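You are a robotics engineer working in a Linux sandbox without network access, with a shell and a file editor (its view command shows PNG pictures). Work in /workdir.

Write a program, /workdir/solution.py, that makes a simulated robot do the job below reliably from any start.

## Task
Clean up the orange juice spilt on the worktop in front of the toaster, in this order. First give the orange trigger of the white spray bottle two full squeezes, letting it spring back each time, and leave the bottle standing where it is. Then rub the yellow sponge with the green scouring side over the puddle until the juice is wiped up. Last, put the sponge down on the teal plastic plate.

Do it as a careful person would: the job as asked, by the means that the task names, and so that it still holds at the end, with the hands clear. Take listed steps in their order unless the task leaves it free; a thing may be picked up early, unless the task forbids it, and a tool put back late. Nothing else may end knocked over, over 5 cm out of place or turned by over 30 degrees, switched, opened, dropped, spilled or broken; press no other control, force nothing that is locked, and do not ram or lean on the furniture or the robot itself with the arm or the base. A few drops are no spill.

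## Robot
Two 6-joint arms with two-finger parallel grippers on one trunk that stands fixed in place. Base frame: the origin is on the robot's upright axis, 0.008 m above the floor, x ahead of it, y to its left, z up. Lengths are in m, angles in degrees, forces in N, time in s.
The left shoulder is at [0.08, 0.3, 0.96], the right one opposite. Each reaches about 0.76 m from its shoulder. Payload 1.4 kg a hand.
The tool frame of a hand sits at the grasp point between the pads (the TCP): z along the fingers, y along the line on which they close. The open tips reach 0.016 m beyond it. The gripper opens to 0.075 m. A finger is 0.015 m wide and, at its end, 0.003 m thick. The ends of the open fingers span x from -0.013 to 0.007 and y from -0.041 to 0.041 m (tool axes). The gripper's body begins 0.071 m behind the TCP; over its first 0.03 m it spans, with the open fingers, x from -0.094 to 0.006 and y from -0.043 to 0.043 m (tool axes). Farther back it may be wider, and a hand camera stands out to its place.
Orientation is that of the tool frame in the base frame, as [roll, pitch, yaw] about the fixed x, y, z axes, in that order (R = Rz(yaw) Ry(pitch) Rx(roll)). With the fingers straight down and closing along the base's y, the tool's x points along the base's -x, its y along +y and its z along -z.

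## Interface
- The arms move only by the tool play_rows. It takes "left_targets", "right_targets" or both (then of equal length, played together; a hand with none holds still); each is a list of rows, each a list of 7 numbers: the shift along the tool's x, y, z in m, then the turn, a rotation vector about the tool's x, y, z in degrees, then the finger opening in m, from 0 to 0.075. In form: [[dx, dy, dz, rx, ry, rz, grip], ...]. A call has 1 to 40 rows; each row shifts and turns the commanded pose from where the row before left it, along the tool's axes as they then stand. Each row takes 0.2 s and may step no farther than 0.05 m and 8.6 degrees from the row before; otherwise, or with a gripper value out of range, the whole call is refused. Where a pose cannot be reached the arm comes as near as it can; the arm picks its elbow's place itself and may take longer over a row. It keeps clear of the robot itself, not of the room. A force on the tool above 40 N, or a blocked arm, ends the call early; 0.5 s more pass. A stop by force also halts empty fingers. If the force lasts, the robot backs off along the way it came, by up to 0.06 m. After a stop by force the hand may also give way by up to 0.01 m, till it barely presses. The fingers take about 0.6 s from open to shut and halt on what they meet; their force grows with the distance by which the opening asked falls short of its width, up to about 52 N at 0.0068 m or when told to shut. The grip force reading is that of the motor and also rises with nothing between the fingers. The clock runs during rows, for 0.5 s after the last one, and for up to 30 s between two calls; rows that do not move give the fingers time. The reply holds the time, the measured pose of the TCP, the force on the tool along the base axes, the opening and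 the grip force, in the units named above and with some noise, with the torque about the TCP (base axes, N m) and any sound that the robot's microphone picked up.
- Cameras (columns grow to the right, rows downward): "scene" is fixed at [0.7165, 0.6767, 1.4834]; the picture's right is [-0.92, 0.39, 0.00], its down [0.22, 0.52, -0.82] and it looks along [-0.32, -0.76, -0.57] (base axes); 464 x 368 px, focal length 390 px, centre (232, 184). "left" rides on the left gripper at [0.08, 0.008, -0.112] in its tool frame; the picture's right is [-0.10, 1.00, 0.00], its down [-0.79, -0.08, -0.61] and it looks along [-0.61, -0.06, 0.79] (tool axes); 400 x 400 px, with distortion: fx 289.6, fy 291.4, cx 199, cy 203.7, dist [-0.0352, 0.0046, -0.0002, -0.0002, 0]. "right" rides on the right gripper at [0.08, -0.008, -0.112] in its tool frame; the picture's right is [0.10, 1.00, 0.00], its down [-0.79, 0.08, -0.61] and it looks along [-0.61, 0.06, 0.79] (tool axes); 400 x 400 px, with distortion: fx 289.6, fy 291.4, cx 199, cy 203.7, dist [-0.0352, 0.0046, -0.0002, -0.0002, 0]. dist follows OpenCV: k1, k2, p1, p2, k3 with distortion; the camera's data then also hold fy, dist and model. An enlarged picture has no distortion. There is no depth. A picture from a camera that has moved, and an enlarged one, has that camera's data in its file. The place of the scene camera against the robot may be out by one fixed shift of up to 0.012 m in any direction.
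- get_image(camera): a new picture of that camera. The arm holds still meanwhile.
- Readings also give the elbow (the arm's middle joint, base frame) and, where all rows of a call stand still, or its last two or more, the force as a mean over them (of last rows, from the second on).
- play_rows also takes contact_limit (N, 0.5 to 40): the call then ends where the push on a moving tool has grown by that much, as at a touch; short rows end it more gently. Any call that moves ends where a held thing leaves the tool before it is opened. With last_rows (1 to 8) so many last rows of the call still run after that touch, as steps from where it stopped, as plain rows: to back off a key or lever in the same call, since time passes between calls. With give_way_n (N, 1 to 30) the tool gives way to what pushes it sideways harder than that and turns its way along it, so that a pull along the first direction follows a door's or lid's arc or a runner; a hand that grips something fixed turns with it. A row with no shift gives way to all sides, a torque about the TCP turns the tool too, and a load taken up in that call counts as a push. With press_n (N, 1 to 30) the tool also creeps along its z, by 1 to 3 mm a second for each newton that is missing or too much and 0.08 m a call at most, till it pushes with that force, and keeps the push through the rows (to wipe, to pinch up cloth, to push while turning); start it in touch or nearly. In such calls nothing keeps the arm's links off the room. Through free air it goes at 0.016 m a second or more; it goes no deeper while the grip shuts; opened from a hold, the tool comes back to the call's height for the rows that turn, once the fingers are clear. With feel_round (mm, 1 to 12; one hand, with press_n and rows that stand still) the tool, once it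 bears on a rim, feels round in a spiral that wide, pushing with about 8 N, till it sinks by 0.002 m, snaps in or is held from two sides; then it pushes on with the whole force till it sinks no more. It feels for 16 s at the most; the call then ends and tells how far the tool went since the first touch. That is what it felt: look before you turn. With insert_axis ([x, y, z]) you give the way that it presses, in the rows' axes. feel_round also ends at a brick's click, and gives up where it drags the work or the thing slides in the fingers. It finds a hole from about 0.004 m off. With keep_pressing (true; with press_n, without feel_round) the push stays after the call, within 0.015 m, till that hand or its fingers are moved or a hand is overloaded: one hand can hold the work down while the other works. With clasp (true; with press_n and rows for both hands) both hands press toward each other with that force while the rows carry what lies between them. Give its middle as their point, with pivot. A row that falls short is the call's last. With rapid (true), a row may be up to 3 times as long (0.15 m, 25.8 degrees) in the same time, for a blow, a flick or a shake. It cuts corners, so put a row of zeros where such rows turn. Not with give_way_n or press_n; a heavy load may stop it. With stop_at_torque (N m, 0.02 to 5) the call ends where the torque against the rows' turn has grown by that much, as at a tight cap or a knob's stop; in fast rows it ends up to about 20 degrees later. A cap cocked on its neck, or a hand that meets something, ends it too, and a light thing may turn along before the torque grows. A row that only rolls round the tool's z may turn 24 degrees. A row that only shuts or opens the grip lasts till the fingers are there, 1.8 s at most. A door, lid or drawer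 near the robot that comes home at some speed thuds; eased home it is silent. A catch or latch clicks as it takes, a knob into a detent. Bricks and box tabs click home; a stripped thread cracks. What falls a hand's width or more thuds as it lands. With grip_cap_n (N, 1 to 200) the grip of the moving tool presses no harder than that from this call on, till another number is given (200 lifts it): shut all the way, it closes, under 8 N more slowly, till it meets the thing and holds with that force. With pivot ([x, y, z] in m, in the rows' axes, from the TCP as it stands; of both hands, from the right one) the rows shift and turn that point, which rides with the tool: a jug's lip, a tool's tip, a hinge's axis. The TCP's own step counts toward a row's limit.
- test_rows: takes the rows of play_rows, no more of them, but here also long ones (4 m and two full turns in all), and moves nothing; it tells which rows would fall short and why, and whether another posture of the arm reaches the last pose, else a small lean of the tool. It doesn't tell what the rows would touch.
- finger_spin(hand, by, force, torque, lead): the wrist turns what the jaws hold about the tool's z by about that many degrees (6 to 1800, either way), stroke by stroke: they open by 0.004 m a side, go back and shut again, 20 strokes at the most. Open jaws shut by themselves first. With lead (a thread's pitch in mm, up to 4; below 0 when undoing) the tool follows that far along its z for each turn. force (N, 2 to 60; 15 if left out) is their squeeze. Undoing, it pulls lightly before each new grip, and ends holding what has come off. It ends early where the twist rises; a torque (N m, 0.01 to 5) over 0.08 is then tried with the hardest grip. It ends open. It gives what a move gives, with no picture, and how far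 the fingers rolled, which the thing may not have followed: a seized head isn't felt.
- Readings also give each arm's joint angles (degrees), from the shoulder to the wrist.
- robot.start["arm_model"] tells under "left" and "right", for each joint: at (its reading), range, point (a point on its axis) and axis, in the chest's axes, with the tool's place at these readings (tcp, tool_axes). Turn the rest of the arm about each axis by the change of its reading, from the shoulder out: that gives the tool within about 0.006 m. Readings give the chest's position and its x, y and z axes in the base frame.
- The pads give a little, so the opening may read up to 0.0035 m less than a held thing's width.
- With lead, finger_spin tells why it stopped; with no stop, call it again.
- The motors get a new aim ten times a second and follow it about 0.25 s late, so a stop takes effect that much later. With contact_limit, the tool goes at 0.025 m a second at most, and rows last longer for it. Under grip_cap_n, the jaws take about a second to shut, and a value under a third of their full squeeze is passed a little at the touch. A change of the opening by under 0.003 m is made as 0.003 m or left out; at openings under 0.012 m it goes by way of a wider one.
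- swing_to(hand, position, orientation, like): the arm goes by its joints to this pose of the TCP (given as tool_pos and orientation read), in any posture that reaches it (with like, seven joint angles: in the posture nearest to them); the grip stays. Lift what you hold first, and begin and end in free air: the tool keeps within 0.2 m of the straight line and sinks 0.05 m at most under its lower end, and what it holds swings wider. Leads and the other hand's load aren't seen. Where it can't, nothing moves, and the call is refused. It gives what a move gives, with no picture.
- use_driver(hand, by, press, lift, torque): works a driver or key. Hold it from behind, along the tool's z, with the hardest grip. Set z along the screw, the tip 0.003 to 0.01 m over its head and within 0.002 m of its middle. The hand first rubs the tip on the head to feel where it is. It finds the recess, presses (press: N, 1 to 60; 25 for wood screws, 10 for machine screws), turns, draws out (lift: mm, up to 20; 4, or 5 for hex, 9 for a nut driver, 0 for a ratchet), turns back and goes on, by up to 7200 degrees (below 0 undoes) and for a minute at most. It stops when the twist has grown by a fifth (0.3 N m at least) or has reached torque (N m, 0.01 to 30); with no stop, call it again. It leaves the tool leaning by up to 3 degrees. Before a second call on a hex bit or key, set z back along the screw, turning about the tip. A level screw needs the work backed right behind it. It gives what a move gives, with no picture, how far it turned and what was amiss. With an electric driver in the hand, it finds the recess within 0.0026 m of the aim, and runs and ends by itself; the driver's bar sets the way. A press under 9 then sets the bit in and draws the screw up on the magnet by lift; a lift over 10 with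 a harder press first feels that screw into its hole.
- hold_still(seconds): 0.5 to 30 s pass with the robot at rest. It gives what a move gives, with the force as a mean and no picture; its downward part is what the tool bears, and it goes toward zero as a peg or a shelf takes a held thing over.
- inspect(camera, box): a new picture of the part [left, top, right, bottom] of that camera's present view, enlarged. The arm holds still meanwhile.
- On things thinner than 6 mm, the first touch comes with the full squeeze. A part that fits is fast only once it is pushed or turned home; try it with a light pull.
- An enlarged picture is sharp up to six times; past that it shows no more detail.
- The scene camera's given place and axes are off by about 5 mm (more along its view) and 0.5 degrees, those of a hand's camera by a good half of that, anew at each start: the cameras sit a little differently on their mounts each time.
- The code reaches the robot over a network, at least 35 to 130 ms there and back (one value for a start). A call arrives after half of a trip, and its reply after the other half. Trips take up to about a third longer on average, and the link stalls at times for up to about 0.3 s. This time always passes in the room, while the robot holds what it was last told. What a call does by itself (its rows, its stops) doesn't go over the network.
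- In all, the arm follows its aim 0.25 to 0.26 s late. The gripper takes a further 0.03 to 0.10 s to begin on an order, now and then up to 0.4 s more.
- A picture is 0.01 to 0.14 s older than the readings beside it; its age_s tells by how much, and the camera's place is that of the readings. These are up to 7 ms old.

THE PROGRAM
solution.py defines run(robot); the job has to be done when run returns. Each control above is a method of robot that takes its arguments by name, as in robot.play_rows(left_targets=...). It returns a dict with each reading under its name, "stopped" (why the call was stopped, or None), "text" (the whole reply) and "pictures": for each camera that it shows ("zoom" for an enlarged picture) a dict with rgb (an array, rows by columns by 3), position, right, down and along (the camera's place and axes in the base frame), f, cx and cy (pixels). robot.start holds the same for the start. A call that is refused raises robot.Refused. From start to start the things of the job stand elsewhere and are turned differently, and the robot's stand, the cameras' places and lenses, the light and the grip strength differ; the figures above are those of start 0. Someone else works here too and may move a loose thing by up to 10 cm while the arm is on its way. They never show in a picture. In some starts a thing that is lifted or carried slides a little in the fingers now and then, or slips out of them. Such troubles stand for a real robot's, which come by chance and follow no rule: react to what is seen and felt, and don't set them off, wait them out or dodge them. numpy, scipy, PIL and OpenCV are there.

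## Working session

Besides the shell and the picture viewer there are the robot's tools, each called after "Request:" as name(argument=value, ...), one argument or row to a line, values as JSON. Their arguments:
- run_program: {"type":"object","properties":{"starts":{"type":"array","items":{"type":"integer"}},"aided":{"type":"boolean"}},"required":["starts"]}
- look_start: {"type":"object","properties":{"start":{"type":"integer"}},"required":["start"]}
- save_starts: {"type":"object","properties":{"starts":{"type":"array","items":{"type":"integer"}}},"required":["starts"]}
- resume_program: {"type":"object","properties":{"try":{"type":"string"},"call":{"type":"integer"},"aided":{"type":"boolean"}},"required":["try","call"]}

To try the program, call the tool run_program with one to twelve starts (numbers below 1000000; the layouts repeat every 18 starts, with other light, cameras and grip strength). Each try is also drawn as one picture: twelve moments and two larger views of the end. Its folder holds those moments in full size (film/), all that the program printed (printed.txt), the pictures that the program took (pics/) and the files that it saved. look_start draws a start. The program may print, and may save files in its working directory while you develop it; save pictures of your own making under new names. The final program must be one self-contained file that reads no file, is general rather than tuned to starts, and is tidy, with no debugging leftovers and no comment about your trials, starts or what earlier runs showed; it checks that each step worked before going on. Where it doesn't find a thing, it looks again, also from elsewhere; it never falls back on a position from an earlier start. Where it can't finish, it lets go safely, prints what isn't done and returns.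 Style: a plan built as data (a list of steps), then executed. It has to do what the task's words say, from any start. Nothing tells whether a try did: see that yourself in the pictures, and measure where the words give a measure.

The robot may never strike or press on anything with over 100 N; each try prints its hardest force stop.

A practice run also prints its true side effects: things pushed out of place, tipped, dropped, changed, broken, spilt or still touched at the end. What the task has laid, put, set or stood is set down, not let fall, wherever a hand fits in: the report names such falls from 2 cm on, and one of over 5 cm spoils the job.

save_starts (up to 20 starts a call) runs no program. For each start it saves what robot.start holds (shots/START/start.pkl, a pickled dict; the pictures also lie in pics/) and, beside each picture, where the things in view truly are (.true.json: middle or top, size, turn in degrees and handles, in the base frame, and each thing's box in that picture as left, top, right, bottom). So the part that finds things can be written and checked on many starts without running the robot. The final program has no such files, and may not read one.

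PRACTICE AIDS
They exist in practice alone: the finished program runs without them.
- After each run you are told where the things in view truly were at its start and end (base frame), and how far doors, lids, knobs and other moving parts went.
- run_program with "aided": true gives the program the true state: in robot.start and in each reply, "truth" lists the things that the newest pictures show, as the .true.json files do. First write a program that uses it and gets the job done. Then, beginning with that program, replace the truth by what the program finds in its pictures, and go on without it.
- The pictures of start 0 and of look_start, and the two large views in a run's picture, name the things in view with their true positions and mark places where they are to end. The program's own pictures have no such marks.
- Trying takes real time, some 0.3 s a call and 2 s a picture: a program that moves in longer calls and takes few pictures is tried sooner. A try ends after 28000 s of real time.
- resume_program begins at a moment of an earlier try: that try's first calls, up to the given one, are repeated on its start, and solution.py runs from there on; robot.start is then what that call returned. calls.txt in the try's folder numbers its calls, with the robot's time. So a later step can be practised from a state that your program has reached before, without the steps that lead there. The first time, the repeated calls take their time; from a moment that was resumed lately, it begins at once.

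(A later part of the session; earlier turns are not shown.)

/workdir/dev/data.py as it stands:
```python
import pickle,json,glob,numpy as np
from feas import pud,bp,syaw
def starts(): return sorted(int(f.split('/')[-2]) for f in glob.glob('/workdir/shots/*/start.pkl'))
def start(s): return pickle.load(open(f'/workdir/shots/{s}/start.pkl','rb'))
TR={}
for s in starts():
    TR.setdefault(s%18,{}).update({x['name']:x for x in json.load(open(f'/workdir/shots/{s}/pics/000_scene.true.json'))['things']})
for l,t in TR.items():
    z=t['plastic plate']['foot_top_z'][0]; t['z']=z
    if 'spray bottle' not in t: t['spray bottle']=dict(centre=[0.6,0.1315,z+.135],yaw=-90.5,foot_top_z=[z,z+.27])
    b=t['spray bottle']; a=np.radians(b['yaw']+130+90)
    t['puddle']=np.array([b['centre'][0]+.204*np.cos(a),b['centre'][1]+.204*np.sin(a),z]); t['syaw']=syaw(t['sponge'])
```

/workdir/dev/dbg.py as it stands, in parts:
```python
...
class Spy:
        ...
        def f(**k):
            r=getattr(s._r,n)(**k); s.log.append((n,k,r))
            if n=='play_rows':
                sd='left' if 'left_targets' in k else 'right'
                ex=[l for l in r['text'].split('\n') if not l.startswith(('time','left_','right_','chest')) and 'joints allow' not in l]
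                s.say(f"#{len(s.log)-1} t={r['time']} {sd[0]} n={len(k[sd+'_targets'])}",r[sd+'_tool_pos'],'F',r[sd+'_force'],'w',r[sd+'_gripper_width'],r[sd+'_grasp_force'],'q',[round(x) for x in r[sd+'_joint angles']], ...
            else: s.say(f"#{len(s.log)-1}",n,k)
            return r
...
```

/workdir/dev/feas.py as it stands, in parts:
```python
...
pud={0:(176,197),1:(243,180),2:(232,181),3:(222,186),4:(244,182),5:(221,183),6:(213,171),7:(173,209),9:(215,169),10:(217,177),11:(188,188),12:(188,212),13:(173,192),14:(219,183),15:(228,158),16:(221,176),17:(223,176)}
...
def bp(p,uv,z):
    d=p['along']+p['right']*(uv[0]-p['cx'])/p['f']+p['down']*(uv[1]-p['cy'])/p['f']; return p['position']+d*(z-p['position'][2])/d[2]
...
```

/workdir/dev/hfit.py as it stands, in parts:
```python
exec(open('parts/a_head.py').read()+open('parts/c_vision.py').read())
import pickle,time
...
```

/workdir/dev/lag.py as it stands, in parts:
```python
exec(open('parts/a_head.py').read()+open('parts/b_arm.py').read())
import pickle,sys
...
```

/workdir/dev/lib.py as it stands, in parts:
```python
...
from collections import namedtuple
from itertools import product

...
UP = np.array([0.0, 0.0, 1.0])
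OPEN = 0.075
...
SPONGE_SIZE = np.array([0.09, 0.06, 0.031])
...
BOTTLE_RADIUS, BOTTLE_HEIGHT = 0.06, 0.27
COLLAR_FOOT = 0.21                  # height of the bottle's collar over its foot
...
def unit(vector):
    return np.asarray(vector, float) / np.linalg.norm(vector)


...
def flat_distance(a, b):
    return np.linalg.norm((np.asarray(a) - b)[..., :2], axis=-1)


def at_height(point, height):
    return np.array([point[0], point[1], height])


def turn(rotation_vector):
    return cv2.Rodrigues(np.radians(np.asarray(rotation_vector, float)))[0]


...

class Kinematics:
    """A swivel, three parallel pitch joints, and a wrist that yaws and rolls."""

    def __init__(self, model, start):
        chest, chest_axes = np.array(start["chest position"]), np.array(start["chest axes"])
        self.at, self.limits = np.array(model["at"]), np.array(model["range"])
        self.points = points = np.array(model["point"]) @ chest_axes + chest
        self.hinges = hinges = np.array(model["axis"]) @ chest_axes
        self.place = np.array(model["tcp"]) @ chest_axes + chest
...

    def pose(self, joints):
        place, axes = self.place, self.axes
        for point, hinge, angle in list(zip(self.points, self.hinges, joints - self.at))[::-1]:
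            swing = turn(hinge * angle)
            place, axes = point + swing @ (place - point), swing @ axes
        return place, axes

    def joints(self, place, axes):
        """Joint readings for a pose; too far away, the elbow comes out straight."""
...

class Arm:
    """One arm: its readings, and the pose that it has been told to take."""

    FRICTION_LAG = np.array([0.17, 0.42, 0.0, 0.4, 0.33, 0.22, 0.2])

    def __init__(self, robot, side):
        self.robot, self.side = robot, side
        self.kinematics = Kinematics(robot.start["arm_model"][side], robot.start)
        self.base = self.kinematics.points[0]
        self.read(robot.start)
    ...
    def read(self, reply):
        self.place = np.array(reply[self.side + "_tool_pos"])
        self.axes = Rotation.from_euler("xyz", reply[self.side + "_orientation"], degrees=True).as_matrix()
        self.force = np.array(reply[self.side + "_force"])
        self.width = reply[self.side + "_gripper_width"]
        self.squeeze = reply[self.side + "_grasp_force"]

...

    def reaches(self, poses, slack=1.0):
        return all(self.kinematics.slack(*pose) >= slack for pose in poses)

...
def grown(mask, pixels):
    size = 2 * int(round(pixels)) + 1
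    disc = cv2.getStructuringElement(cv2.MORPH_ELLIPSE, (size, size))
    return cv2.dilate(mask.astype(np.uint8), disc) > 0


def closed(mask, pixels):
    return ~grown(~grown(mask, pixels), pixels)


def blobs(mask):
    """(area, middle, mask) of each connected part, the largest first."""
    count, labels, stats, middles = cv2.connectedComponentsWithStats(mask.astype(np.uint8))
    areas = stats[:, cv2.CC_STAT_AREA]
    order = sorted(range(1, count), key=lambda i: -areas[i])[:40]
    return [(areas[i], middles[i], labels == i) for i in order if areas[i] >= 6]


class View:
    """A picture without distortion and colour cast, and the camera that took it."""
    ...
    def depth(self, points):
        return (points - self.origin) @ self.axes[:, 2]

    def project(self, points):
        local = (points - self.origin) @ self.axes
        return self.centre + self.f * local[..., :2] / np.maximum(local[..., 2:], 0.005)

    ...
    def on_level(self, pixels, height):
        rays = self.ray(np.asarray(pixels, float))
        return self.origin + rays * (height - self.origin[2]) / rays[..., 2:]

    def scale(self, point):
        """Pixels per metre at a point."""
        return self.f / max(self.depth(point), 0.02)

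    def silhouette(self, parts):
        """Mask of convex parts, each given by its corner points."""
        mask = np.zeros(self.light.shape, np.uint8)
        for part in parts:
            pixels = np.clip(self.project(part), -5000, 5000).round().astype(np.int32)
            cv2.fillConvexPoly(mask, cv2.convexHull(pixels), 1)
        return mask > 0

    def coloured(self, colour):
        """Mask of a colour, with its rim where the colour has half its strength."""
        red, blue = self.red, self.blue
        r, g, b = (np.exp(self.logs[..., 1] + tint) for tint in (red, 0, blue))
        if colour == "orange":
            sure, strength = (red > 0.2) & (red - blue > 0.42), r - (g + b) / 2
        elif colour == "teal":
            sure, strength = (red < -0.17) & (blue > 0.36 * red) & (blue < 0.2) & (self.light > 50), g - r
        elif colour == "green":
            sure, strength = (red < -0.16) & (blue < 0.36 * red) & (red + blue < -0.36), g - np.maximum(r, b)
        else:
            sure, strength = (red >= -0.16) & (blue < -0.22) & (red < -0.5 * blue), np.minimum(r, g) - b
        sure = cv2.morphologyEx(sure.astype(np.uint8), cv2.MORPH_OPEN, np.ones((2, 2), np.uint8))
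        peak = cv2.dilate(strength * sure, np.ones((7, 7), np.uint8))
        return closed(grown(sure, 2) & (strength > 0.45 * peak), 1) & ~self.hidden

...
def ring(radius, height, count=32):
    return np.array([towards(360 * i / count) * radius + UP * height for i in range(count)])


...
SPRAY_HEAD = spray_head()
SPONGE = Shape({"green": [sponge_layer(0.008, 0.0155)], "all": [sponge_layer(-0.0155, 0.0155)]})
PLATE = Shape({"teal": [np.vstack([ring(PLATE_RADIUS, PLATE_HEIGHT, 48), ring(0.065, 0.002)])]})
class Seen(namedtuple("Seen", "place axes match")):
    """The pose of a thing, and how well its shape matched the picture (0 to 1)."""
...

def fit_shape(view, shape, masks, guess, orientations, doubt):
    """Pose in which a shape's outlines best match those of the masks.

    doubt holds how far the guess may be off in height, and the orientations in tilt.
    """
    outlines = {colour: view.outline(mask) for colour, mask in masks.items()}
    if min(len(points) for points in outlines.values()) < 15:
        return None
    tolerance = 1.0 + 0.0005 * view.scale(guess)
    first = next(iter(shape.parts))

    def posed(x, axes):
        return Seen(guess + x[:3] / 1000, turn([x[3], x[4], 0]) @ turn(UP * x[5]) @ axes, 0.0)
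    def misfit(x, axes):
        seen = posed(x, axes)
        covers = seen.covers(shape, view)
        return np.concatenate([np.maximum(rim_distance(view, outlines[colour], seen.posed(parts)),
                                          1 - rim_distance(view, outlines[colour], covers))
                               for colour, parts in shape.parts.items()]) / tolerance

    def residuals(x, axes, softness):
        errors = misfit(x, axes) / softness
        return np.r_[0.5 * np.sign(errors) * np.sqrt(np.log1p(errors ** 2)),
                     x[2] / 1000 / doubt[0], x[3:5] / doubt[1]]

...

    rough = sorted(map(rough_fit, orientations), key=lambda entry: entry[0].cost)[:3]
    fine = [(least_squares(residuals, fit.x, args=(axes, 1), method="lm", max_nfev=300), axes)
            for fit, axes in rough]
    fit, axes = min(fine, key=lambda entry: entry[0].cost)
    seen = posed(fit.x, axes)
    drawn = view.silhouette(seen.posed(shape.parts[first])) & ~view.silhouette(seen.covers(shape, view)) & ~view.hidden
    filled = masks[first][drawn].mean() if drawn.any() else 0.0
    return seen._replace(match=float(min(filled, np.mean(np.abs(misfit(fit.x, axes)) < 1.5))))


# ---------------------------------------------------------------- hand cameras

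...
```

View /workdir/dev/t.png

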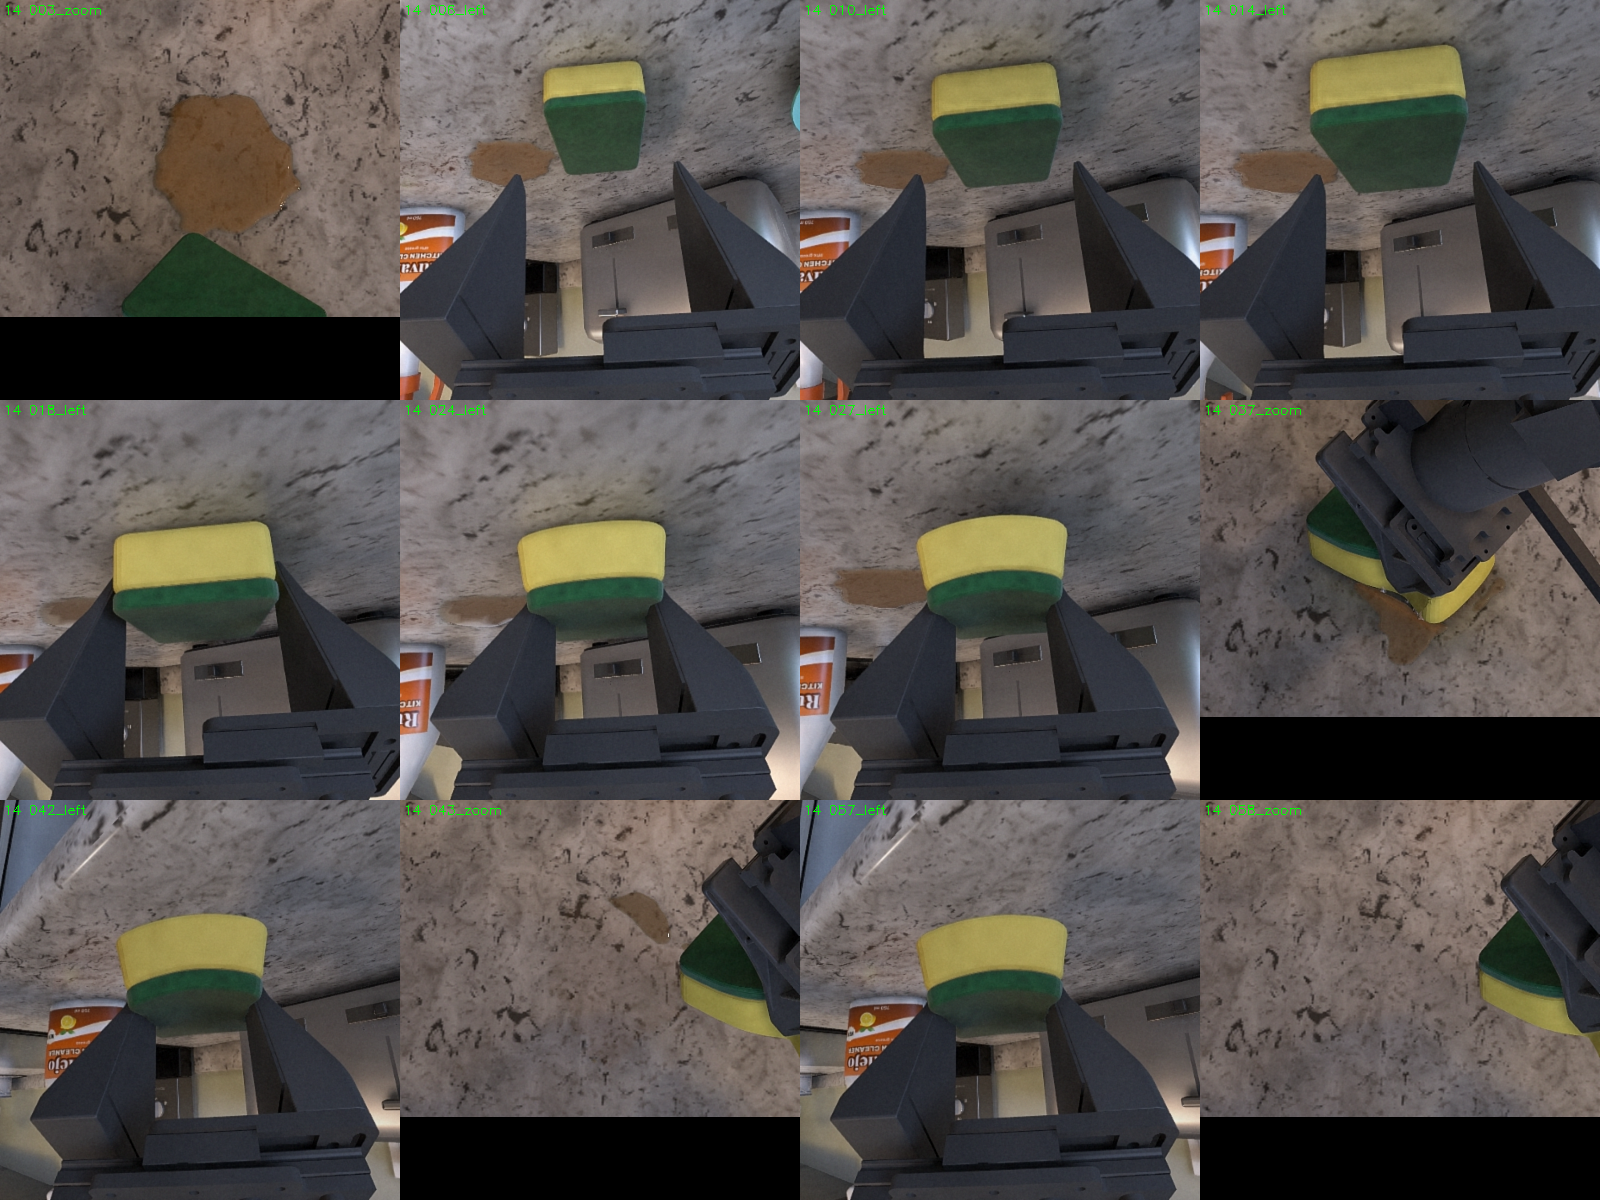

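```bash
cd /workdir/dev; cat > q.py <<'EOF'
from lib import *
from data import *
ims=[]
for s in starts():
    if s%18==8: continue
    t=TR[s%18]; v=View(start(s)['pictures']['scene']); P=bp(start(s%18)['pictures']['scene'],pud[s%18],t['z'])
    tint=v.red-v.blue
    inner=v.silhouette([ring(.07,0)+P]); outer=v.silhouette([ring(.1,0)+P])&~inner
    pk=np.percentile(tint[inner],85); m=inner&(tint>pk)
    print(s,'peak',round(pk,2),'red',round(np.median(v.red[m]),2),'light',int(np.median(v.light[m])),'| ring',np.percentile(tint[outer],[10,50,80]).round(2),'red',round(np.median(v.red[outer]),2),'light',int(np.median(v.light[outer])),'scale',int(v.scale(P)),'cast',np.round(v.cast,2))
    if len(ims)<20 and s>18: ims.append(np.dstack([np.clip(tint*400,0,255),np.clip(tint*400,0,255)*(tint<.28),np.clip(v.red*700,0,255)]).astype(np.uint8))
cv2.imwrite('t.png',np.vstack([np.hstack(ims[i:i+4]) for i in range(0,16,4)]))
EOF
python3 q.py
```

```text
0 peak 0.45 red 0.22 light 94 | ring [0.02 0.06 0.09] red 0.03 light 105 scale 397 cast [ 0.11 -0.07]
1 peak 0.55 red 0.37 light 88 | ring [0.   0.07 0.1 ] red 0.03 light 105 scale 357 cast [ 0.06 -0.07]
2 peak 0.67 red 0.34 light 96 | ring [0.01 0.06 0.09] red 0.04 light 108 scale 355 cast [ 0.09 -0.02]
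3 peak 0.56 red 0.36 light 78 | ring [0.08 0.11 0.13] red 0.06 light 93 scale 379 cast [0.01 0.08]
4 peak 0.57 red 0.27 light 80 | ring [-0.02  0.07  0.1 ] red 0.03 light 105 scale 276 cast [ 0.11 -0.12]
5 peak 0.78 red 0.33 light 88 | ring [-0.05  0.09  0.12] red 0.05 light 106 scale 365 cast [ 0.08 -0.01]
6 peak 0.65 red 0.31 light 101 | ring [-0.05  0.07  0.1 ] red 0.03 light 107 scale 322 cast [0.08 0.07]
7 peak 0.56 red 0.32 light 107 | ring [-0.07  0.04  0.06] red 0.01 light 122 scale 416 cast [ 0.08 -0.08]
9 peak 0.58 red 0.23 light 97 | ring [0.07 0.08 0.12] red 0.05 light 114 scale 324 cast [0.03 0.02]
10 peak 0.48 red 0.25 light 87 | ring [0.04 0.09 0.12] red 0.04 light 89 scale 347 cast [-0.01  0.03]
11 peak 0.62 red 0.27 light 91 | ring [0.02 0.05 0.07] red 0.03 light 117 scale 361 cast [ 0.09 -0.08]
12 peak 0.67 red 0.25 light 106 | ring [-0.09  0.    0.03] red 0.01 light 123 scale 413 cast [ 0.05 -0.08]
13 peak 0.73 red 0.31 light 105 | ring [0.03 0.07 0.1 ] red 0.03 light 137 scale 371 cast [0.06 0.  ]
14 peak 0.58 red 0.24 light 83 | ring [-0.12  0.15  0.17] red 0.06 light 110 scale 339 cast [ 0.07 -0.01]
15 peak 0.66 red 0.35 light 82 | ring [0.07 0.09 0.12] red 0.04 light 113 scale 287 cast [ 0.02 -0.08]
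16 peak 0.51 red 0.28 light 100 | ring [-0.06  0.04  0.08] red 0.02 light 115 scale 339 cast [ 0.1  -0.04]
17 peak 0.69 red 0.32 light 95 | ring [0.02 0.08 0.1 ] red 0.05 light 119 scale 359 cast [0.07 0.01]
18 peak 0.63 red 0.25 light 98 | ring [-0.01  0.03  0.06] red 0.02 light 107 scale 328 cast [ 0.13 -0.02]
19 peak 0.73 red 0.35 light 87 | ring [0.03 0.08 0.11] red 0.04 light 109 scale 355 cast [0.03 0.02]
20 peak 0.42 red 0.22 light 106 | ring [-0.    0.05  0.07] red 0.03 light 129 scale 430 cast [ 0.06 -0.1 ]
21 peak 0.63 red 0.39 light 110 | ring [0.1  0.13 0.14] red 0.05 light 121 scale 372 cast [0.11 0.01]
22 peak 0.8 red 0.31 light 100 | ring [-0.02  0.07  0.09] red 0.05 light 123 scale 353 cast [0.12 0.01]
23 peak 0.61 red 0.3 light 80 | ring [0.05 0.07 0.1 ] red 0.04 light 103 scale 339 cast [ 0.07 -0.01]
24 peak 0.54 red 0.23 light 111 | ring [0.02 0.1  0.14] red 0.05 light 138 scale 328 cast [ 0.12 -0.01]
25 peak 0.63 red 0.31 light 99 | ring [-0.03  0.05  0.06] red 0.03 light 105 scale 371 cast [ 0.05 -0.06]
27 peak 0.69 red 0.36 light 115 | ring [0.06 0.08 0.12] red 0.05 light 121 scale 330 cast [ 0.07 -0.04]
28 peak 0.54 red 0.26 light 88 | ring [0.01 0.05 0.08] red 0.02 light 107 scale 348 cast [0.05 0.  ]
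29 peak 0.6 red 0.27 light 83 | ring [-0.08  0.04  0.05] red 0.03 light 103 scale 363 cast [ 0.04 -0.09]
30 peak 0.45 red 0.3 light 110 | ring [-0.03  0.09  0.12] red 0.04 light 117 scale 390 cast [ 0.03 -0.01]
31 peak 0.66 red 0.22 light 90 | ring [0.07 0.13 0.15] red 0.06 light 120 scale 373 cast [ 0.01 -0.08]
32 peak 0.51 red 0.35 light 122 | ring [-0.06  0.11  0.13] red 0.06 light 130 scale 335 cast [0.12 0.  ]
33 peak 0.43 red 0.25 light 102 | ring [-0.    0.03  0.06] red 0.03 light 143 scale 444 cast [0.11 0.02]
34 peak 0.63 red 0.3 light 100 | ring [-0.02  0.04  0.06] red 0.02 light 118 scale 349 cast [ 0.07 -0.08]
35 peak 0.5 red 0.25 light 86 | ring [0.02 0.04 0.05] red 0.04 light 101 scale 275 cast [ 0.02 -0.07]
36 peak 0.46 red 0.2 light 91 | ring [-0.03  0.03  0.07] red 0.02 light 107 scale 344 cast [-0.03 -0.07]
37 peak 0.42 red 0.27 light 72 | ring [0.04 0.08 0.12] red 0.04 light 89 scale 348 cast [ 0.07 -0.02]
38 peak 0.62 red 0.29 light 94 | ring [0.04 0.09 0.1 ] red 0.04 light 106 scale 354 cast [ 0.06 -0.11]
39 peak 0.85 red 0.34 light 102 | ring [0.1  0.13 0.15] red 0.05 light 126 scale 338 cast [ 0.13 -0.02]
40 peak 0.62 red 0.39 light 86 | ring [-0.01  0.08  0.11] red 0.05 light 107 scale 355 cast [ 0.04 -0.09]
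41 peak 0.42 red 0.26 light 90 | ring [0.03 0.05 0.07] red 0.03 light 112 scale 380 cast [ 0.07 -0.08]
42 peak 0.72 red 0.28 light 94 | ring [-0.02  0.1   0.11] red 0.05 light 98 scale 334 cast [-0.05 -0.08]
43 peak 0.43 red 0.26 light 85 | ring [0.01 0.09 0.1 ] red 0.05 light 98 scale 365 cast [ 0.03 -0.05]
45 peak 0.46 red 0.33 light 93 | ring [0.06 0.09 0.14] red 0.05 light 117 scale 312 cast [ 0.04 -0.07]
46 peak 0.59 red 0.38 light 85 | ring [0.02 0.06 0.11] red 0.04 light 100 scale 427 cast [0.07 0.02]
47 peak 0.67 red 0.33 light 128 | ring [0.06 0.09 0.11] red 0.04 light 152 scale 454 cast [ 0.1  -0.07]
48 peak 0.39 red 0.22 light 99 | ring [-0.06  0.03  0.07] red 0.02 light 124 scale 425 cast [ 0.11 -0.01]
49 peak 0.53 red 0.33 light 128 | ring [-0.01  0.04  0.06] red 0.02 light 147 scale 397 cast [ 0.04 -0.09]
50 peak 0.59 red 0.26 light 85 | ring [-0.09  0.13  0.14] red 0.06 light 112 scale 347 cast [ 0.12 -0.01]
51 peak 0.58 red 0.29 light 111 | ring [0.05 0.08 0.1 ] red 0.03 light 130 scale 350 cast [ 0.04 -0.12]
52 peak 0.64 red 0.32 light 104 | ring [0.02 0.07 0.09] red 0.04 light 124 scale 366 cast [ 0.04 -0.02]
53 peak 0.57 red 0.31 light 106 | ring [0.04 0.11 0.13] red 0.05 light 107 scale 387 cast [ 0.07 -0.04]
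54 peak 0.39 red 0.23 light 94 | ring [-0.02  0.03  0.07] red 0.02 light 110 scale 354 cast [0.04 0.02]
55 peak 0.57 red 0.29 light 77 | ring [0.03 0.12 0.18] red 0.07 light 86 scale 357 cast [-0.01 -0.02]
56 peak 0.8 red 0.32 light 73 | ring [0.02 0.08 0.12] red 0.06 light 95 scale 354 cast [ 0.05 -0.08]
57 peak 0.7 red 0.4 light 106 | ring [0.11 0.15 0.17] red 0.08 light 113 scale 280 cast [ 0.01 -0.04]
58 peak 0.57 red 0.38 light 95 | ring [0.06 0.11 0.13] red 0.05 light 111 scale 414 cast [ 0.03 -0.04]
59 peak 0.55 red 0.33 light 113 | ring [0.06 0.08 0.11] red 0.04 light 127 scale 387 cast [-0.04 -0.04]
60 peak 0.64 red 0.37 light 111 | ring [-0.08  0.11  0.13] red 0.04 light 117 scale 459 cast [ 0.11 -0.04]
61 peak 0.64 red 0.29 light 106 | ring [-0.04  0.07  0.08] red 0.03 light 130 scale 385 cast [ 0.13 -0.02]
63 peak 0.42 red 0.21 light 89 | ring [-0.01  0.03  0.05] red 0.02 light 118 scale 409 cast [ 0.07 -0.04]
64 peak 0.56 red 0.28 light 100 | ring [0.02 0.07 0.09] red 0.04 light 121 scale 424 cast [ 0.02 -0.02]
65 peak 0.54 red 0.33 light 92 | ring [0.05 0.08 0.1 ] red 0.03 light 120 scale 360 cast [ 0.06 -0.05]
66 peak 0.68 red 0.29 light 77 | ring [-0.06  0.02  0.04] red 0.01 light 102 scale 412 cast [ 0.09 -0.03]
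67 peak 0.52 red 0.29 light 103 | ring [-0.    0.05  0.07] red 0.03 light 109 scale 340 cast [ 0.06 -0.01]
68 peak 0.42 red 0.31 light 138 | ring [-0.04  0.12  0.13] red 0.05 light 143 scale 367 cast [ 0.1  -0.06]
69 peak 0.54 red 0.24 light 118 | ring [0.04 0.06 0.08] red 0.04 light 154 scale 353 cast [0.06 0.03]
70 peak 0.48 red 0.27 light 96 | ring [-0.05  0.05  0.07] red 0.03 light 108 scale 361 cast [0.03 0.1 ]
71 peak 0.42 red 0.3 light 86 | ring [0.08 0.1  0.12] red 0.05 light 103 scale 373 cast [ 0.08 -0.04]
72 peak 0.45 red 0.3 light 99 | ring [-0.02  0.03  0.08] red 0.01 light 109 scale 363 cast [ 0.14 -0.05]
73 peak 0.69 red 0.38 light 86 | ring [0.02 0.1  0.13] red 0.04 light 100 scale 377 cast [-0.01 -0.04]
74 peak 0.64 red 0.26 light 87 | ring [0.   0.06 0.08] red 0.03 light 95 scale 354 cast [-0.02  0.07]
75 peak 0.71 red 0.31 light 101 | ring [0.08 0.11 0.13] red 0.07 light 121 scale 357 cast [ 0.06 -0.03]
76 peak 0.51 red 0.28 light 90 | ring [-0.02  0.1   0.13] red 0.04 light 99 scale 348 cast [0.09 0.02]
```

```bash
cd /workdir/dev; cp -r parts parts_v0; python3 - <<'EOF'
import re
p='parts/b_arm.py'; s=open(p).read()
s=s.replace('''    def pose(self, joints):
        place, axes = self.place, self.axes
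        for point, hinge, angle in list(zip(self.points, self.hinges, joints - self.at))[::-1]:
            swing = turn(hinge * angle)
            place, axes = point + swing @ (place - point), swing @ axes
        return place, axes
''','''    def chain(self, joints):
        """The joints' places followed by the tool's, and the tool's axes."""
        points, axes = np.vstack([self.points, self.place]), self.axes
        for i in reversed(range(len(joints))):
            swing = turn(self.hinges[i] * (joints[i] - self.at[i]))
            points[i + 1:], axes = points[i] + (points[i + 1:] - points[i]) @ swing.T, swing @ axes
        return points, axes

    def pose(self, joints):
        points, axes = self.chain(joints)
        return points[-1], axes
''')
s=s.replace('''class Arm:
    """One arm''','''def hand_balls(place, axes):
    """Middles and radii of balls that enclose the camera, fingers, gripper and wrist."""
    return HAND_BALLS[:, :3] @ axes.T + place, HAND_BALLS[:, 3]


class Arm:
    """One arm''')
s=s.replace('''class Kinematics:''','''HAND_BALLS = np.array([[0.08, 0, -0.112, 0.018], [0.04, 0, -0.112, 0.012],
                       [0, 0.04, 0.005, 0.012], [0, -0.04, 0.005, 0.012],
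                       [-0.02, 0.035, -0.035, 0.028], [-0.02, -0.035, -0.035, 0.028],
                       [-0.044, 0.02, -0.085, 0.052], [-0.044, -0.02, -0.085, 0.052],
                       [-0.044, 0, -0.16, 0.06]])


class Kinematics:''')
s=s.replace('''    def reaches(self''','''    def balls(self, place, axes):
        """Middles and radii of balls that enclose the whole arm."""
        points = self.kinematics.chain(self.kinematics.joints(place, axes))[0][[0, 3, 4, 5]]
        links = np.linspace(points[:-1], points[1:], 8).reshape(-1, 3)
        middles, radii = hand_balls(place, axes)
        return np.vstack([middles, links]), np.r_[radii, np.full(len(links), 0.06)]

    def reaches(self''')
open(p,'w').write(s)

p='parts/c_vision.py'; s=open(p).read()
s=s.replace('''    def coloured(self''','''    def behind(self, middles, radii, point):
        """Mask of those balls that are nearer than a point."""
        mask = np.zeros(self.light.shape, np.uint8)
        for middle, radius in zip(middles, radii):
            if 0.05 < self.depth(middle) < self.depth(point):
                cv2.circle(mask, [int(value) for value in self.project(middle)], int(radius * self.scale(middle)), 1, -1)
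        return mask > 0

    def coloured(self''')
s=s[:s.index('# ---------------------------------------------------------------- hand cameras')]
s+='''# ---------------------------------------------------------------- cameras

class SceneView(View):
    """A new picture of the fixed camera."""

    doubt = (0.006, 0.5)

    def __init__(self, robot, arms, box=None, cast=None):
        if box is None:
            super().__init__(robot.get_image(camera="scene")["pictures"]["scene"])
        else:
            super().__init__(robot.inspect(camera="scene", box=box)["pictures"]["zoom"], cast)
        self.robot, self.arms = robot, arms

    def enlarged(self, point, radius):
        """A new, enlarged picture round a point, with the arms in front of it marked as hidden."""
        size = np.array(self.light.shape[::-1])
        half = np.clip(radius * self.scale(point) * size / size[1], size / 12, size / 2)
        middle = np.clip(self.project(point), half, size - half)
        view = SceneView(self.robot, self.arms, [int(edge) for edge in (*(middle - half), *(middle + half))], self.cast)
        for arm in self.arms:
            view.hidden |= view.behind(*arm.balls(arm.place, arm.axes), point)
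        return view


FINGER_OUTLINE = np.array([[-0.0439, 0.038, -0.036], [-0.0055, 0.038, 0.0154], [0.0056, 0.038, 0.0155],
                           [0.0056, 0.0402, 0.0155], [0.0082, 0.0438, -0.0148], [0.0095, 0.0486, -0.031]])
FINGER_ROOT = np.array([[-0.09, 0.038, -0.071], [0.013, 0.038, -0.071], [0.013, 0.066, -0.071]])
PALM = np.array(list(product((-0.094, 0.015), (-0.12, 0.12), (-0.062, -0.1))))
MOUNT_SHIFTS = np.array(list(product(np.arange(-7, 7.1, 0.5), np.arange(-7, 7.1, 0.5), range(-11, 12)))) / 1000


class HandView(View):
    """A new picture of a hand's camera, whose place is set right by the open fingers in it."""

    doubt = (0.03, 2.5)

    def __init__(self, arm):
        super().__init__(arm.robot.get_image(camera=arm.side)["pictures"][arm.side])

        def fingers(points):
            return [(points - [0, (OPEN - arm.width) / 2, 0]) * [1, side, 1] @ arm.axes.T + arm.place
                    for side in (-1, 1)]

        if arm.width > OPEN - 0.001:
            votes = sum(self.edge_votes(start, end) for finger in fingers(FINGER_OUTLINE)
                        for start, end in zip(finger, finger[1:]))
            arm.mount_votes = votes if arm.mount_votes is None else arm.mount_votes + votes
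        if arm.mount_votes is not None:
            self.origin = self.origin - self.axes @ MOUNT_SHIFTS[np.argsort(arm.mount_votes)[-8:]].mean(axis=0)
        gripper = (fingers(FINGER_OUTLINE[:5]) + fingers(np.vstack([FINGER_OUTLINE[[0, 4, 5]], FINGER_ROOT]))
                   + [PALM @ arm.axes.T + arm.place])
        self.hidden |= grown(self.silhouette(gripper), 2)

    def edge_votes(self, start, end):
        """Contrast across a straight edge, for each shift that the camera may have on its mount."""
        edge = self.project(end) - self.project(start)
        count = int(min(np.linalg.norm(edge), 25)) + 1
        points = start + (end - start) * (np.arange(count)[:, None] + 0.5) / count
        pixels = self.project(points + (MOUNT_SHIFTS @ self.axes.T)[:, None])
        sides = [cv2.remap(self.logs, (pixels + side * unit([-edge[1], edge[0]])).astype(np.float32), None,
                           cv2.INTER_LINEAR) for side in (-1, 1)]
        return np.sqrt(np.linalg.norm(sides[0] - sides[1], axis=-1)).sum(axis=1)

    def enlarged(self, point, radius):
        return self


# ---------------------------------------------------------------- finding things

GOOD_MATCH = 0.62
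SPONGE_LIES = [turn(roll) for roll in ([0, 0, 0], [90, 0, 0], [-90, 0, 0], [180, 0, 0], [0, 90, 0], [0, -90, 0])]


def patches(view, mask, height, least, most):
    """(place, mask) of the blobs that, at this height, would be of that area and near the robot."""
    found = []
    for area, middle, blob in blobs(mask):
        place = view.on_level(middle, height)
        if view.depth(place) > 0 and 0.25 < np.hypot(*place[:2]) < 0.95 and least < area / view.scale(place) ** 2 < most:
            found.append((place, blob))
    return found


def fit_head(view, guess, orientations):
    scale, mask = view.scale(guess), np.zeros_like(view.hidden)
    for area, middle, blob in blobs(closed(view.coloured("orange"), 0.002 * scale)):
        if np.linalg.norm(middle - view.project(guess + UP * 0.025)) < 0.085 * scale and 2e-5 < area / scale ** 2 < 3e-3:
            mask |= blob
    return fit_shape(view, SPRAY_HEAD, {"orange": mask}, guess, orientations)


def find_head(view, worktop):
    """The bottle's spray head; orange patches with the label's orange under them are tried first."""
    orange = view.coloured("orange")

    def label_share(guess):
        label = view.silhouette([np.vstack([ring(0.03, 0.03), ring(0.03, 0.1)]) + at_height(guess, worktop)])
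        head = view.silhouette([np.vstack([ring(0.03, 0), ring(0.03, 0.05)]) + guess])
        return min(orange[label].sum(), 4 * orange[head].sum()) / view.scale(guess) ** 2

    guesses = [at_height(place, worktop + COLLAR_FOOT)
               for height, least, most in ((COLLAR_FOOT + 0.02, 1e-4, 4e-3), (0.06, 1e-3, 2e-2))
               for place, _ in patches(view, orange, worktop + height, least, most)]
    for guess in sorted(guesses, key=label_share, reverse=True)[:3]:
        seen = fit_head(view.enlarged(guess + UP * 0.025, 0.09), guess, [turn(UP * yaw) for yaw in range(0, 360, 30)])
        if seen:
            return seen
    return None


def find_plate(view, worktop):
    for place, _ in patches(view, view.coloured("teal"), worktop + 0.01, 0.001, 0.06)[:2]:
        near = view.enlarged(place, 0.16)
        for guess, teal in patches(near, near.coloured("teal"), worktop + 0.01, 0.001, 0.06)[:1]:
            seen = fit_shape(near, PLATE, {"teal": teal}, at_height(guess, worktop), [np.eye(3)])
            if seen:
                return seen
    return None


def sponge_patches(view, worktop):
    """(place, green mask, whole mask) of each green patch with yellow beside it."""
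    yellow = view.coloured("yellow")
    for place, green in patches(view, view.coloured("green"), worktop + 0.025, 1e-4, 0.02)[:6]:
        scale = view.scale(place)
        beside = cv2.distanceTransform((~green).astype(np.uint8), cv2.DIST_L2, 3) < 0.07 * scale
        both = closed(green | yellow & beside, 1 + 0.002 * scale) & ~view.hidden
        yield place, green, np.any([blob for _, _, blob in blobs(both) if (blob & green).any()], axis=0)


def find_sponge(view, worktop):
    """The sponge, whichever face it lies on."""
    for place, _, _ in islice(sponge_patches(view, worktop), 3):
        near = view.enlarged(place, 0.1)
        for guess, green, whole in islice(sponge_patches(near, worktop), 2):
            fits = []
            for lie in SPONGE_LIES:
                middle = near.on_level(near.project(guess), worktop + np.abs(lie[2]) @ SPONGE_SIZE / 2)
                seen = fit_shape(near, SPONGE, {"all": whole, "green": green}, middle,
                                 [turn(UP * yaw) @ lie for yaw in (0, 45, 90, 135)])
                if seen and seen.match > 0.85:
                    return seen
                fits += [seen] if seen else []
            if fits:
                return max(fits, key=lambda seen: seen.match)
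    return None


def juice_mask(view, around, contrast):
    """Where the picture is more orange, by that contrast, than the worktop in the mask around."""
    red, blue = (tint - np.median(tint[around]) for tint in (view.red, view.blue))
    mask = (red - blue > contrast) & (red > 0.3 * contrast) & (red > -0.3 * blue) & ~view.hidden
    return cv2.morphologyEx(mask.astype(np.uint8), cv2.MORPH_OPEN, np.ones((3, 3), np.uint8)) > 0


def find_puddle(view, worktop, head):
    """Points of the juice: an orange patch, apart from the bottle, with plain worktop all round it."""
    bottle = view.silhouette([np.vstack([ring(BOTTLE_RADIUS, 0), ring(BOTTLE_RADIUS, BOTTLE_HEIGHT)])
                              + head.place - UP * COLLAR_FOOT])
    tint, candidates = view.red - view.blue, []
    for place, blob in patches(view, (tint > 0.29) & (view.red > 0.13) & ~bottle & ~view.hidden, worktop, 2e-4, 0.03):
        around = grown(blob, 0.03 * view.scale(place)) & ~grown(blob, 0.01 * view.scale(place))
        light = np.median(view.light[blob])
        plain = (tint < np.median(tint[blob]) - 0.2) & (view.light > 0.65 * light) & (view.light < 2 * light)
        if plain[around].mean() > 0.6:
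            candidates.append((plain[around].mean() * np.sqrt(blob.sum()) / view.scale(place), blob))
    if not candidates:
        return None
    return view.on_level(np.argwhere(max(candidates, key=lambda entry: entry[0])[1])[:, ::-1], worktop)


'''
s=s.replace('''def fit_shape(view, shape, masks, guess, orientations, doubt):
    """Pose in which a shape's outlines best match those of the masks.

    doubt holds how far the guess may be off in height, and the orientations in tilt.
''','''def fit_shape(view, shape, masks, guess, orientations):
    """Pose in which a shape's outlines match those of the masks; None if there is none.

    The view's doubt tells how far the guess may be off in height, and the orientations in tilt.
''').replace("x[2] / 1000 / doubt[0], x[3:5] / doubt[1]","x[2] / 1000 / view.doubt[0], x[3:5] / view.doubt[1]")
s=s.replace('''    return seen._replace(match=float(min(filled, np.mean(np.abs(misfit(fit.x, axes)) < 1.5))))
''','''    match = min(filled, np.mean(np.abs(misfit(fit.x, axes)) < 1.5))
    return seen._replace(match=match) if match > GOOD_MATCH else None
''')
open(p,'w').write(s)
p='parts/a_head.py'; s=open(p).read(); s=s.replace("import product","import islice, product"); open(p,'w').write(s)
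EOF
cat parts/a_head.py parts/b_arm.py parts/c_vision.py > lib.py
cat > q.py <<'EOF'
from lib import *
import lib
from data import *
import time
class R:
    def __init__(s,d): s.start=d
    def get_image(s,camera): return s.start
ims=[]
for s in starts():
    t=TR[s%18]; r=R(start(s)); arms=[Arm(r,'left'),Arm(r,'right')]; v=SceneView(r,arms); calls=[]
    v.enlarged=lambda p,rad:(calls.append(p),v)[1]
    H=np.array([*t['spray bottle']['centre'][:2],t['z']+.21]); lib.fit_shape=lambda *a:None
    o=[]
    for f,T in((find_head,H),(find_plate,t['plastic plate']['centre']),(find_sponge,t['sponge']['centre'])):
        calls.clear(); f(v,.91); o.append([int(flat_distance(c,T)*1000) for c in calls])
    p=find_puddle(v,.91,Seen(H,None,1))
    print(s,s%18,o,None if p is None else (int(flat_distance(p.mean(0),t['puddle'])*1000),np.ptp(p,axis=0)[:2].round(3)),'centre',v.on_level(v.centre,.91).round(2))
    if len(ims)<6:
        im=r.start['pictures']['scene']['rgb'][...,::-1].copy()
        for a in arms: im[v.behind(*a.balls(a.place,a.axes),np.array([0,-5,0])),0]=200
        ims.append(im)
cv2.imwrite('t.png',np.vstack([np.hstack(ims[:3]),np.hstack(ims[3:])]))
EOF
python3 q.py
```

```text
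0 0 [[46, 62, 364], [18], [19]] (19, array([0.065, 0.104])) centre [ 0.39 -0.09  0.91]
1 1 [[33, 39, 43], [2], [5]] (12, array([0.081, 0.098])) centre [ 0.54 -0.08  0.91]
2 2 [[29, 24, 69], [5], [16]] (21, array([0.082, 0.102])) centre [ 0.49 -0.09  0.91]
3 3 [[34, 27, 57], [21], [21]] (17, array([0.083, 0.099])) centre [ 0.54 -0.    0.91]
4 4 [[40, 25, 42], [7], [3]] (2, array([0.071, 0.108])) centre [ 0.54 -0.05  0.91]
5 5 [[27, 32, 59], [35], [15]] (11, array([0.083, 0.103])) centre [ 0.52 -0.1   0.91]
6 6 [[40, 35, 278], [18], [10]] (8, array([0.083, 0.099])) centre [ 0.48 -0.05  0.91]
7 7 [[227, 253, 29], [13], [15]] (18, array([0.08, 0.1 ])) centre [ 0.41 -0.06  0.91]
9 9 [[35, 38, 51], [18], [10]] (5, array([0.08 , 0.096])) centre [ 0.52 -0.06  0.91]
10 10 [[70, 66, 322], [22], [23, 349]] (20, array([0.078, 0.094])) centre [ 0.52 -0.06  0.91]
11 11 [[160, 8, 223], [2], [9]] (17, array([0.083, 0.101])) centre [ 0.35 -0.07  0.91]
12 12 [[33, 30, 45], [13, 213], [10]] (4, array([0.08 , 0.099])) centre [ 0.56 -0.07  0.91]
13 13 [[269, 265, 52], [18], [13]] (9, array([0.083, 0.1  ])) centre [ 0.37 -0.05  0.91]
14 14 [[249, 33, 23], [9], [7]] (7, array([0.082, 0.098])) centre [0.49 0.02 0.91]
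15 15 [[35, 23, 34], [4], [5]] (9, array([0.083, 0.103])) centre [0.43 0.03 0.91]
16 16 [[47, 249, 34], [11], [11]] (10, array([0.078, 0.095])) centre [ 0.43 -0.1   0.91]
17 17 [[4, 2, 42], [13], [16]] (21, array([0.084, 0.104])) centre [ 0.51 -0.01  0.91]
18 0 [[251, 40, 34], [6], [5]] (5, array([0.068, 0.108])) centre [ 0.46 -0.09  0.91]
19 1 [[18, 14, 56], [25], [22]] (20, array([0.084, 0.103])) centre [ 0.54 -0.1   0.91]
20 2 [[39, 69, 306], [20], [21]] (21, array([0.075, 0.091])) centre [ 0.34 -0.11  0.91]
21 3 [[267, 255, 51], [10], [12]] (10, array([0.083, 0.099])) centre [0.43 0.02 0.91]
22 4 [[28, 16, 34], [1], [8]] (9, array([0.073, 0.117])) centre [ 0.49 -0.07  0.91]
23 5 [[52, 52, 261], [18], [18]] (16, array([0.079, 0.097])) centre [ 0.49 -0.09  0.91]
24 6 [[277, 273, 310], [19], [18]] (15, array([0.078, 0.097])) centre [ 0.45 -0.05  0.91]
25 7 [[25, 20, 68], [17], [0]] (8, array([0.082, 0.103])) centre [ 0.55 -0.08  0.91]
26 8 [[36, 25, 171], [4], [2]] None centre [0.41 0.27 0.91]
27 9 [[25, 11, 34], [16], [18, 289]] (22, array([0.083, 0.102])) centre [ 0.52 -0.06  0.91]
28 10 [[54, 47, 63], [16, 1108], [11]] (11, array([0.079, 0.096])) centre [ 0.53 -0.09  0.91]
29 11 [[219, 191, 15], [22], [25]] (31, array([0.079, 0.099])) centre [ 0.4  -0.11  0.91]
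30 12 [[31, 27, 26], [11, 217], [12]] (20, array([0.077, 0.096])) centre [ 0.6  -0.03  0.91]
31 13 [[299, 51, 331], [15], [17, 312, 334]] (13, array([0.08 , 0.098])) centre [ 0.36 -0.11  0.91]
32 14 [[232, 25, 14], [2], [7]] (13, array([0.084, 0.102])) centre [0.49 0.03 0.91]
33 15 [[38, 38, 352], [8], [10]] (6, array([0.076, 0.092])) centre [ 0.28 -0.06  0.91]
34 16 [[214, 247, 33], [9], [6]] (3, array([0.081, 0.099])) centre [ 0.39 -0.09  0.91]
35 17 [[43, 30, 41], [7], [6]] (6, array([0.077, 0.095])) centre [ 0.51 -0.02  0.91]
36 0 [[40, 38, 59], [17], [17]] (17, array([0.066, 0.102])) centre [ 0.5  -0.07  0.91]
37 1 [[37, 20, 52], [16], [14]] (11, array([0.077, 0.095])) centre [ 0.52 -0.08  0.91]
38 2 [[30, 22, 36], [14], [8]] (11, array([0.08 , 0.099])) centre [ 0.5  -0.08  0.91]
39 3 [[250, 201, 47], [9], [9, 254]] (6, array([0.085, 0.105])) centre [0.46 0.04 0.91]
40 4 [[51, 41, 45], [14], [8]] (12, array([0.071, 0.113])) centre [ 0.51 -0.06  0.91]
41 5 [[266, 260, 20], [16], [15]] (13, array([0.077, 0.095])) centre [ 0.42 -0.08  0.91]
42 6 [[21, 269, 22], [7], [11, 323]] (18, array([0.083, 0.1  ])) centre [ 0.48 -0.06  0.91]
43 7 [[24, 74, 13], [25], [7]] (15, array([0.077, 0.097])) centre [ 0.56 -0.06  0.91]
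44 8 [[500, 57, 59], [16], [40, 55]] (14, array([0.09 , 0.054])) centre [0.47 0.18 0.91]
45 9 [[35, 35, 44], [4], [7, 304]] (6, array([0.077, 0.093])) centre [ 0.5  -0.05  0.91]
46 10 [[35, 20, 28], [9], [7]] (14, array([0.08 , 0.097])) centre [0.57 0.04 0.91]
47 11 [[27, 35, 317], [1], [0]] (4, array([0.083, 0.103])) centre [ 0.31 -0.13  0.91]
48 12 [[22, 23, 196], [9, 204], [5]] (13, array([0.076, 0.094])) centre [ 0.49 -0.04  0.91]
49 13 [[244, 60, 269], [24, 991], [22]] (20, array([0.08 , 0.098])) centre [ 0.37 -0.06  0.91]
50 14 [[228, 15, 177], [5, 1155], [12]] (18, array([0.085, 0.101])) centre [0.45 0.03 0.91]
51 15 [[275, 316, 40], [17], [20]] (23, array([0.08 , 0.098])) centre [ 0.39 -0.08  0.91]
52 16 [[280, 303, 40], [6], [8]] (8, array([0.08 , 0.099])) centre [ 0.35 -0.13  0.91]
53 17 [[39, 294, 45], [9], [8]] (5, array([0.082, 0.1  ])) centre [ 0.36 -0.    0.91]
54 0 [[61, 278, 242], [27], [31]] (31, array([0.064, 0.098])) centre [ 0.43 -0.09  0.91]
55 1 [[23, 24, 66], [32], [36]] (41, array([0.084, 0.102])) centre [ 0.55 -0.11  0.91]
56 2 [[60, 35, 99], [15], [16]] (14, array([0.083, 0.101])) centre [ 0.49 -0.08  0.91]
57 3 [[325, 86, 354], [30], [40]] (41, array([0.083, 0.103])) centre [ 0.5  -0.06  0.91]
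58 4 [[23, 4, 327], [19], [342, 23]] (24, array([0.072, 0.118])) centre [ 0.32 -0.07  0.91]
59 5 [[299, 335, 42], [18], [20, 283]] (18, array([0.078, 0.096])) centre [ 0.45 -0.11  0.91]
60 6 [[12, 29, 347], [4], [5]] (7, array([0.084, 0.103])) centre [ 0.31 -0.11  0.91]
61 7 [[251, 241, 287], [5], [8]] (14, array([0.084, 0.102])) centre [ 0.45 -0.08  0.91]
62 8 [[48, 43, 207], [10, 259], [10]] None centre [0.4  0.25 0.91]
63 9 [[217, 256, 39], [10, 1083], [10, 1104]] (6, array([0.075, 0.093])) centre [ 0.38 -0.05  0.91]
64 10 [[40, 82, 302], [18], [22, 319]] (23, array([0.077, 0.095])) centre [ 0.37 -0.09  0.91]
65 11 [[258, 266, 231], [14], [10]] (9, array([0.08 , 0.098])) centre [ 0.36 -0.1   0.91]
66 12 [[39, 238, 30], [4, 190], [4]] (3, array([0.081, 0.099])) centre [ 0.5  -0.03  0.91]
67 13 [[60, 276, 50], [29], [17]] (16, array([0.08 , 0.097])) centre [ 0.42 -0.06  0.91]
68 14 [[270, 276, 19], [5], [4, 310]] (7, array([0.08 , 0.093])) centre [ 0.49 -0.01  0.91]
69 15 [[273, 270, 31], [3], [0]] (3, array([0.079, 0.097])) centre [ 0.33 -0.05  0.91]
70 16 [[289, 283, 71], [26], [28]] (29, array([0.078, 0.092])) centre [ 0.39 -0.1   0.91]
71 17 [[36, 25, 44], [5], [1, 272]] (6, array([0.076, 0.095])) centre [ 0.51 -0.01  0.91]
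72 0 [[47, 18, 87], [10], [12]] (15, array([0.066, 0.103])) centre [ 0.5  -0.12  0.91]
73 1 [[20, 12, 68], [18], [19]] (20, array([0.084, 0.106])) centre [ 0.56 -0.13  0.91]
74 2 [[54, 36, 94], [15], [20]] (21, array([0.08 , 0.099])) centre [ 0.5  -0.07  0.91]
75 3 [[44, 281, 47], [7], [11]] (10, array([0.081, 0.101])) centre [ 0.5  -0.01  0.91]
76 4 [[12, 258, 297], [16], [24]] (27, array([0.07, 0.11])) centre [ 0.42 -0.06  0.91]
80 8 [[245, 192, 44], [14, 245], [12]] (10, array([0.091, 0.083])) centre [0.34 0.23 0.91]
```

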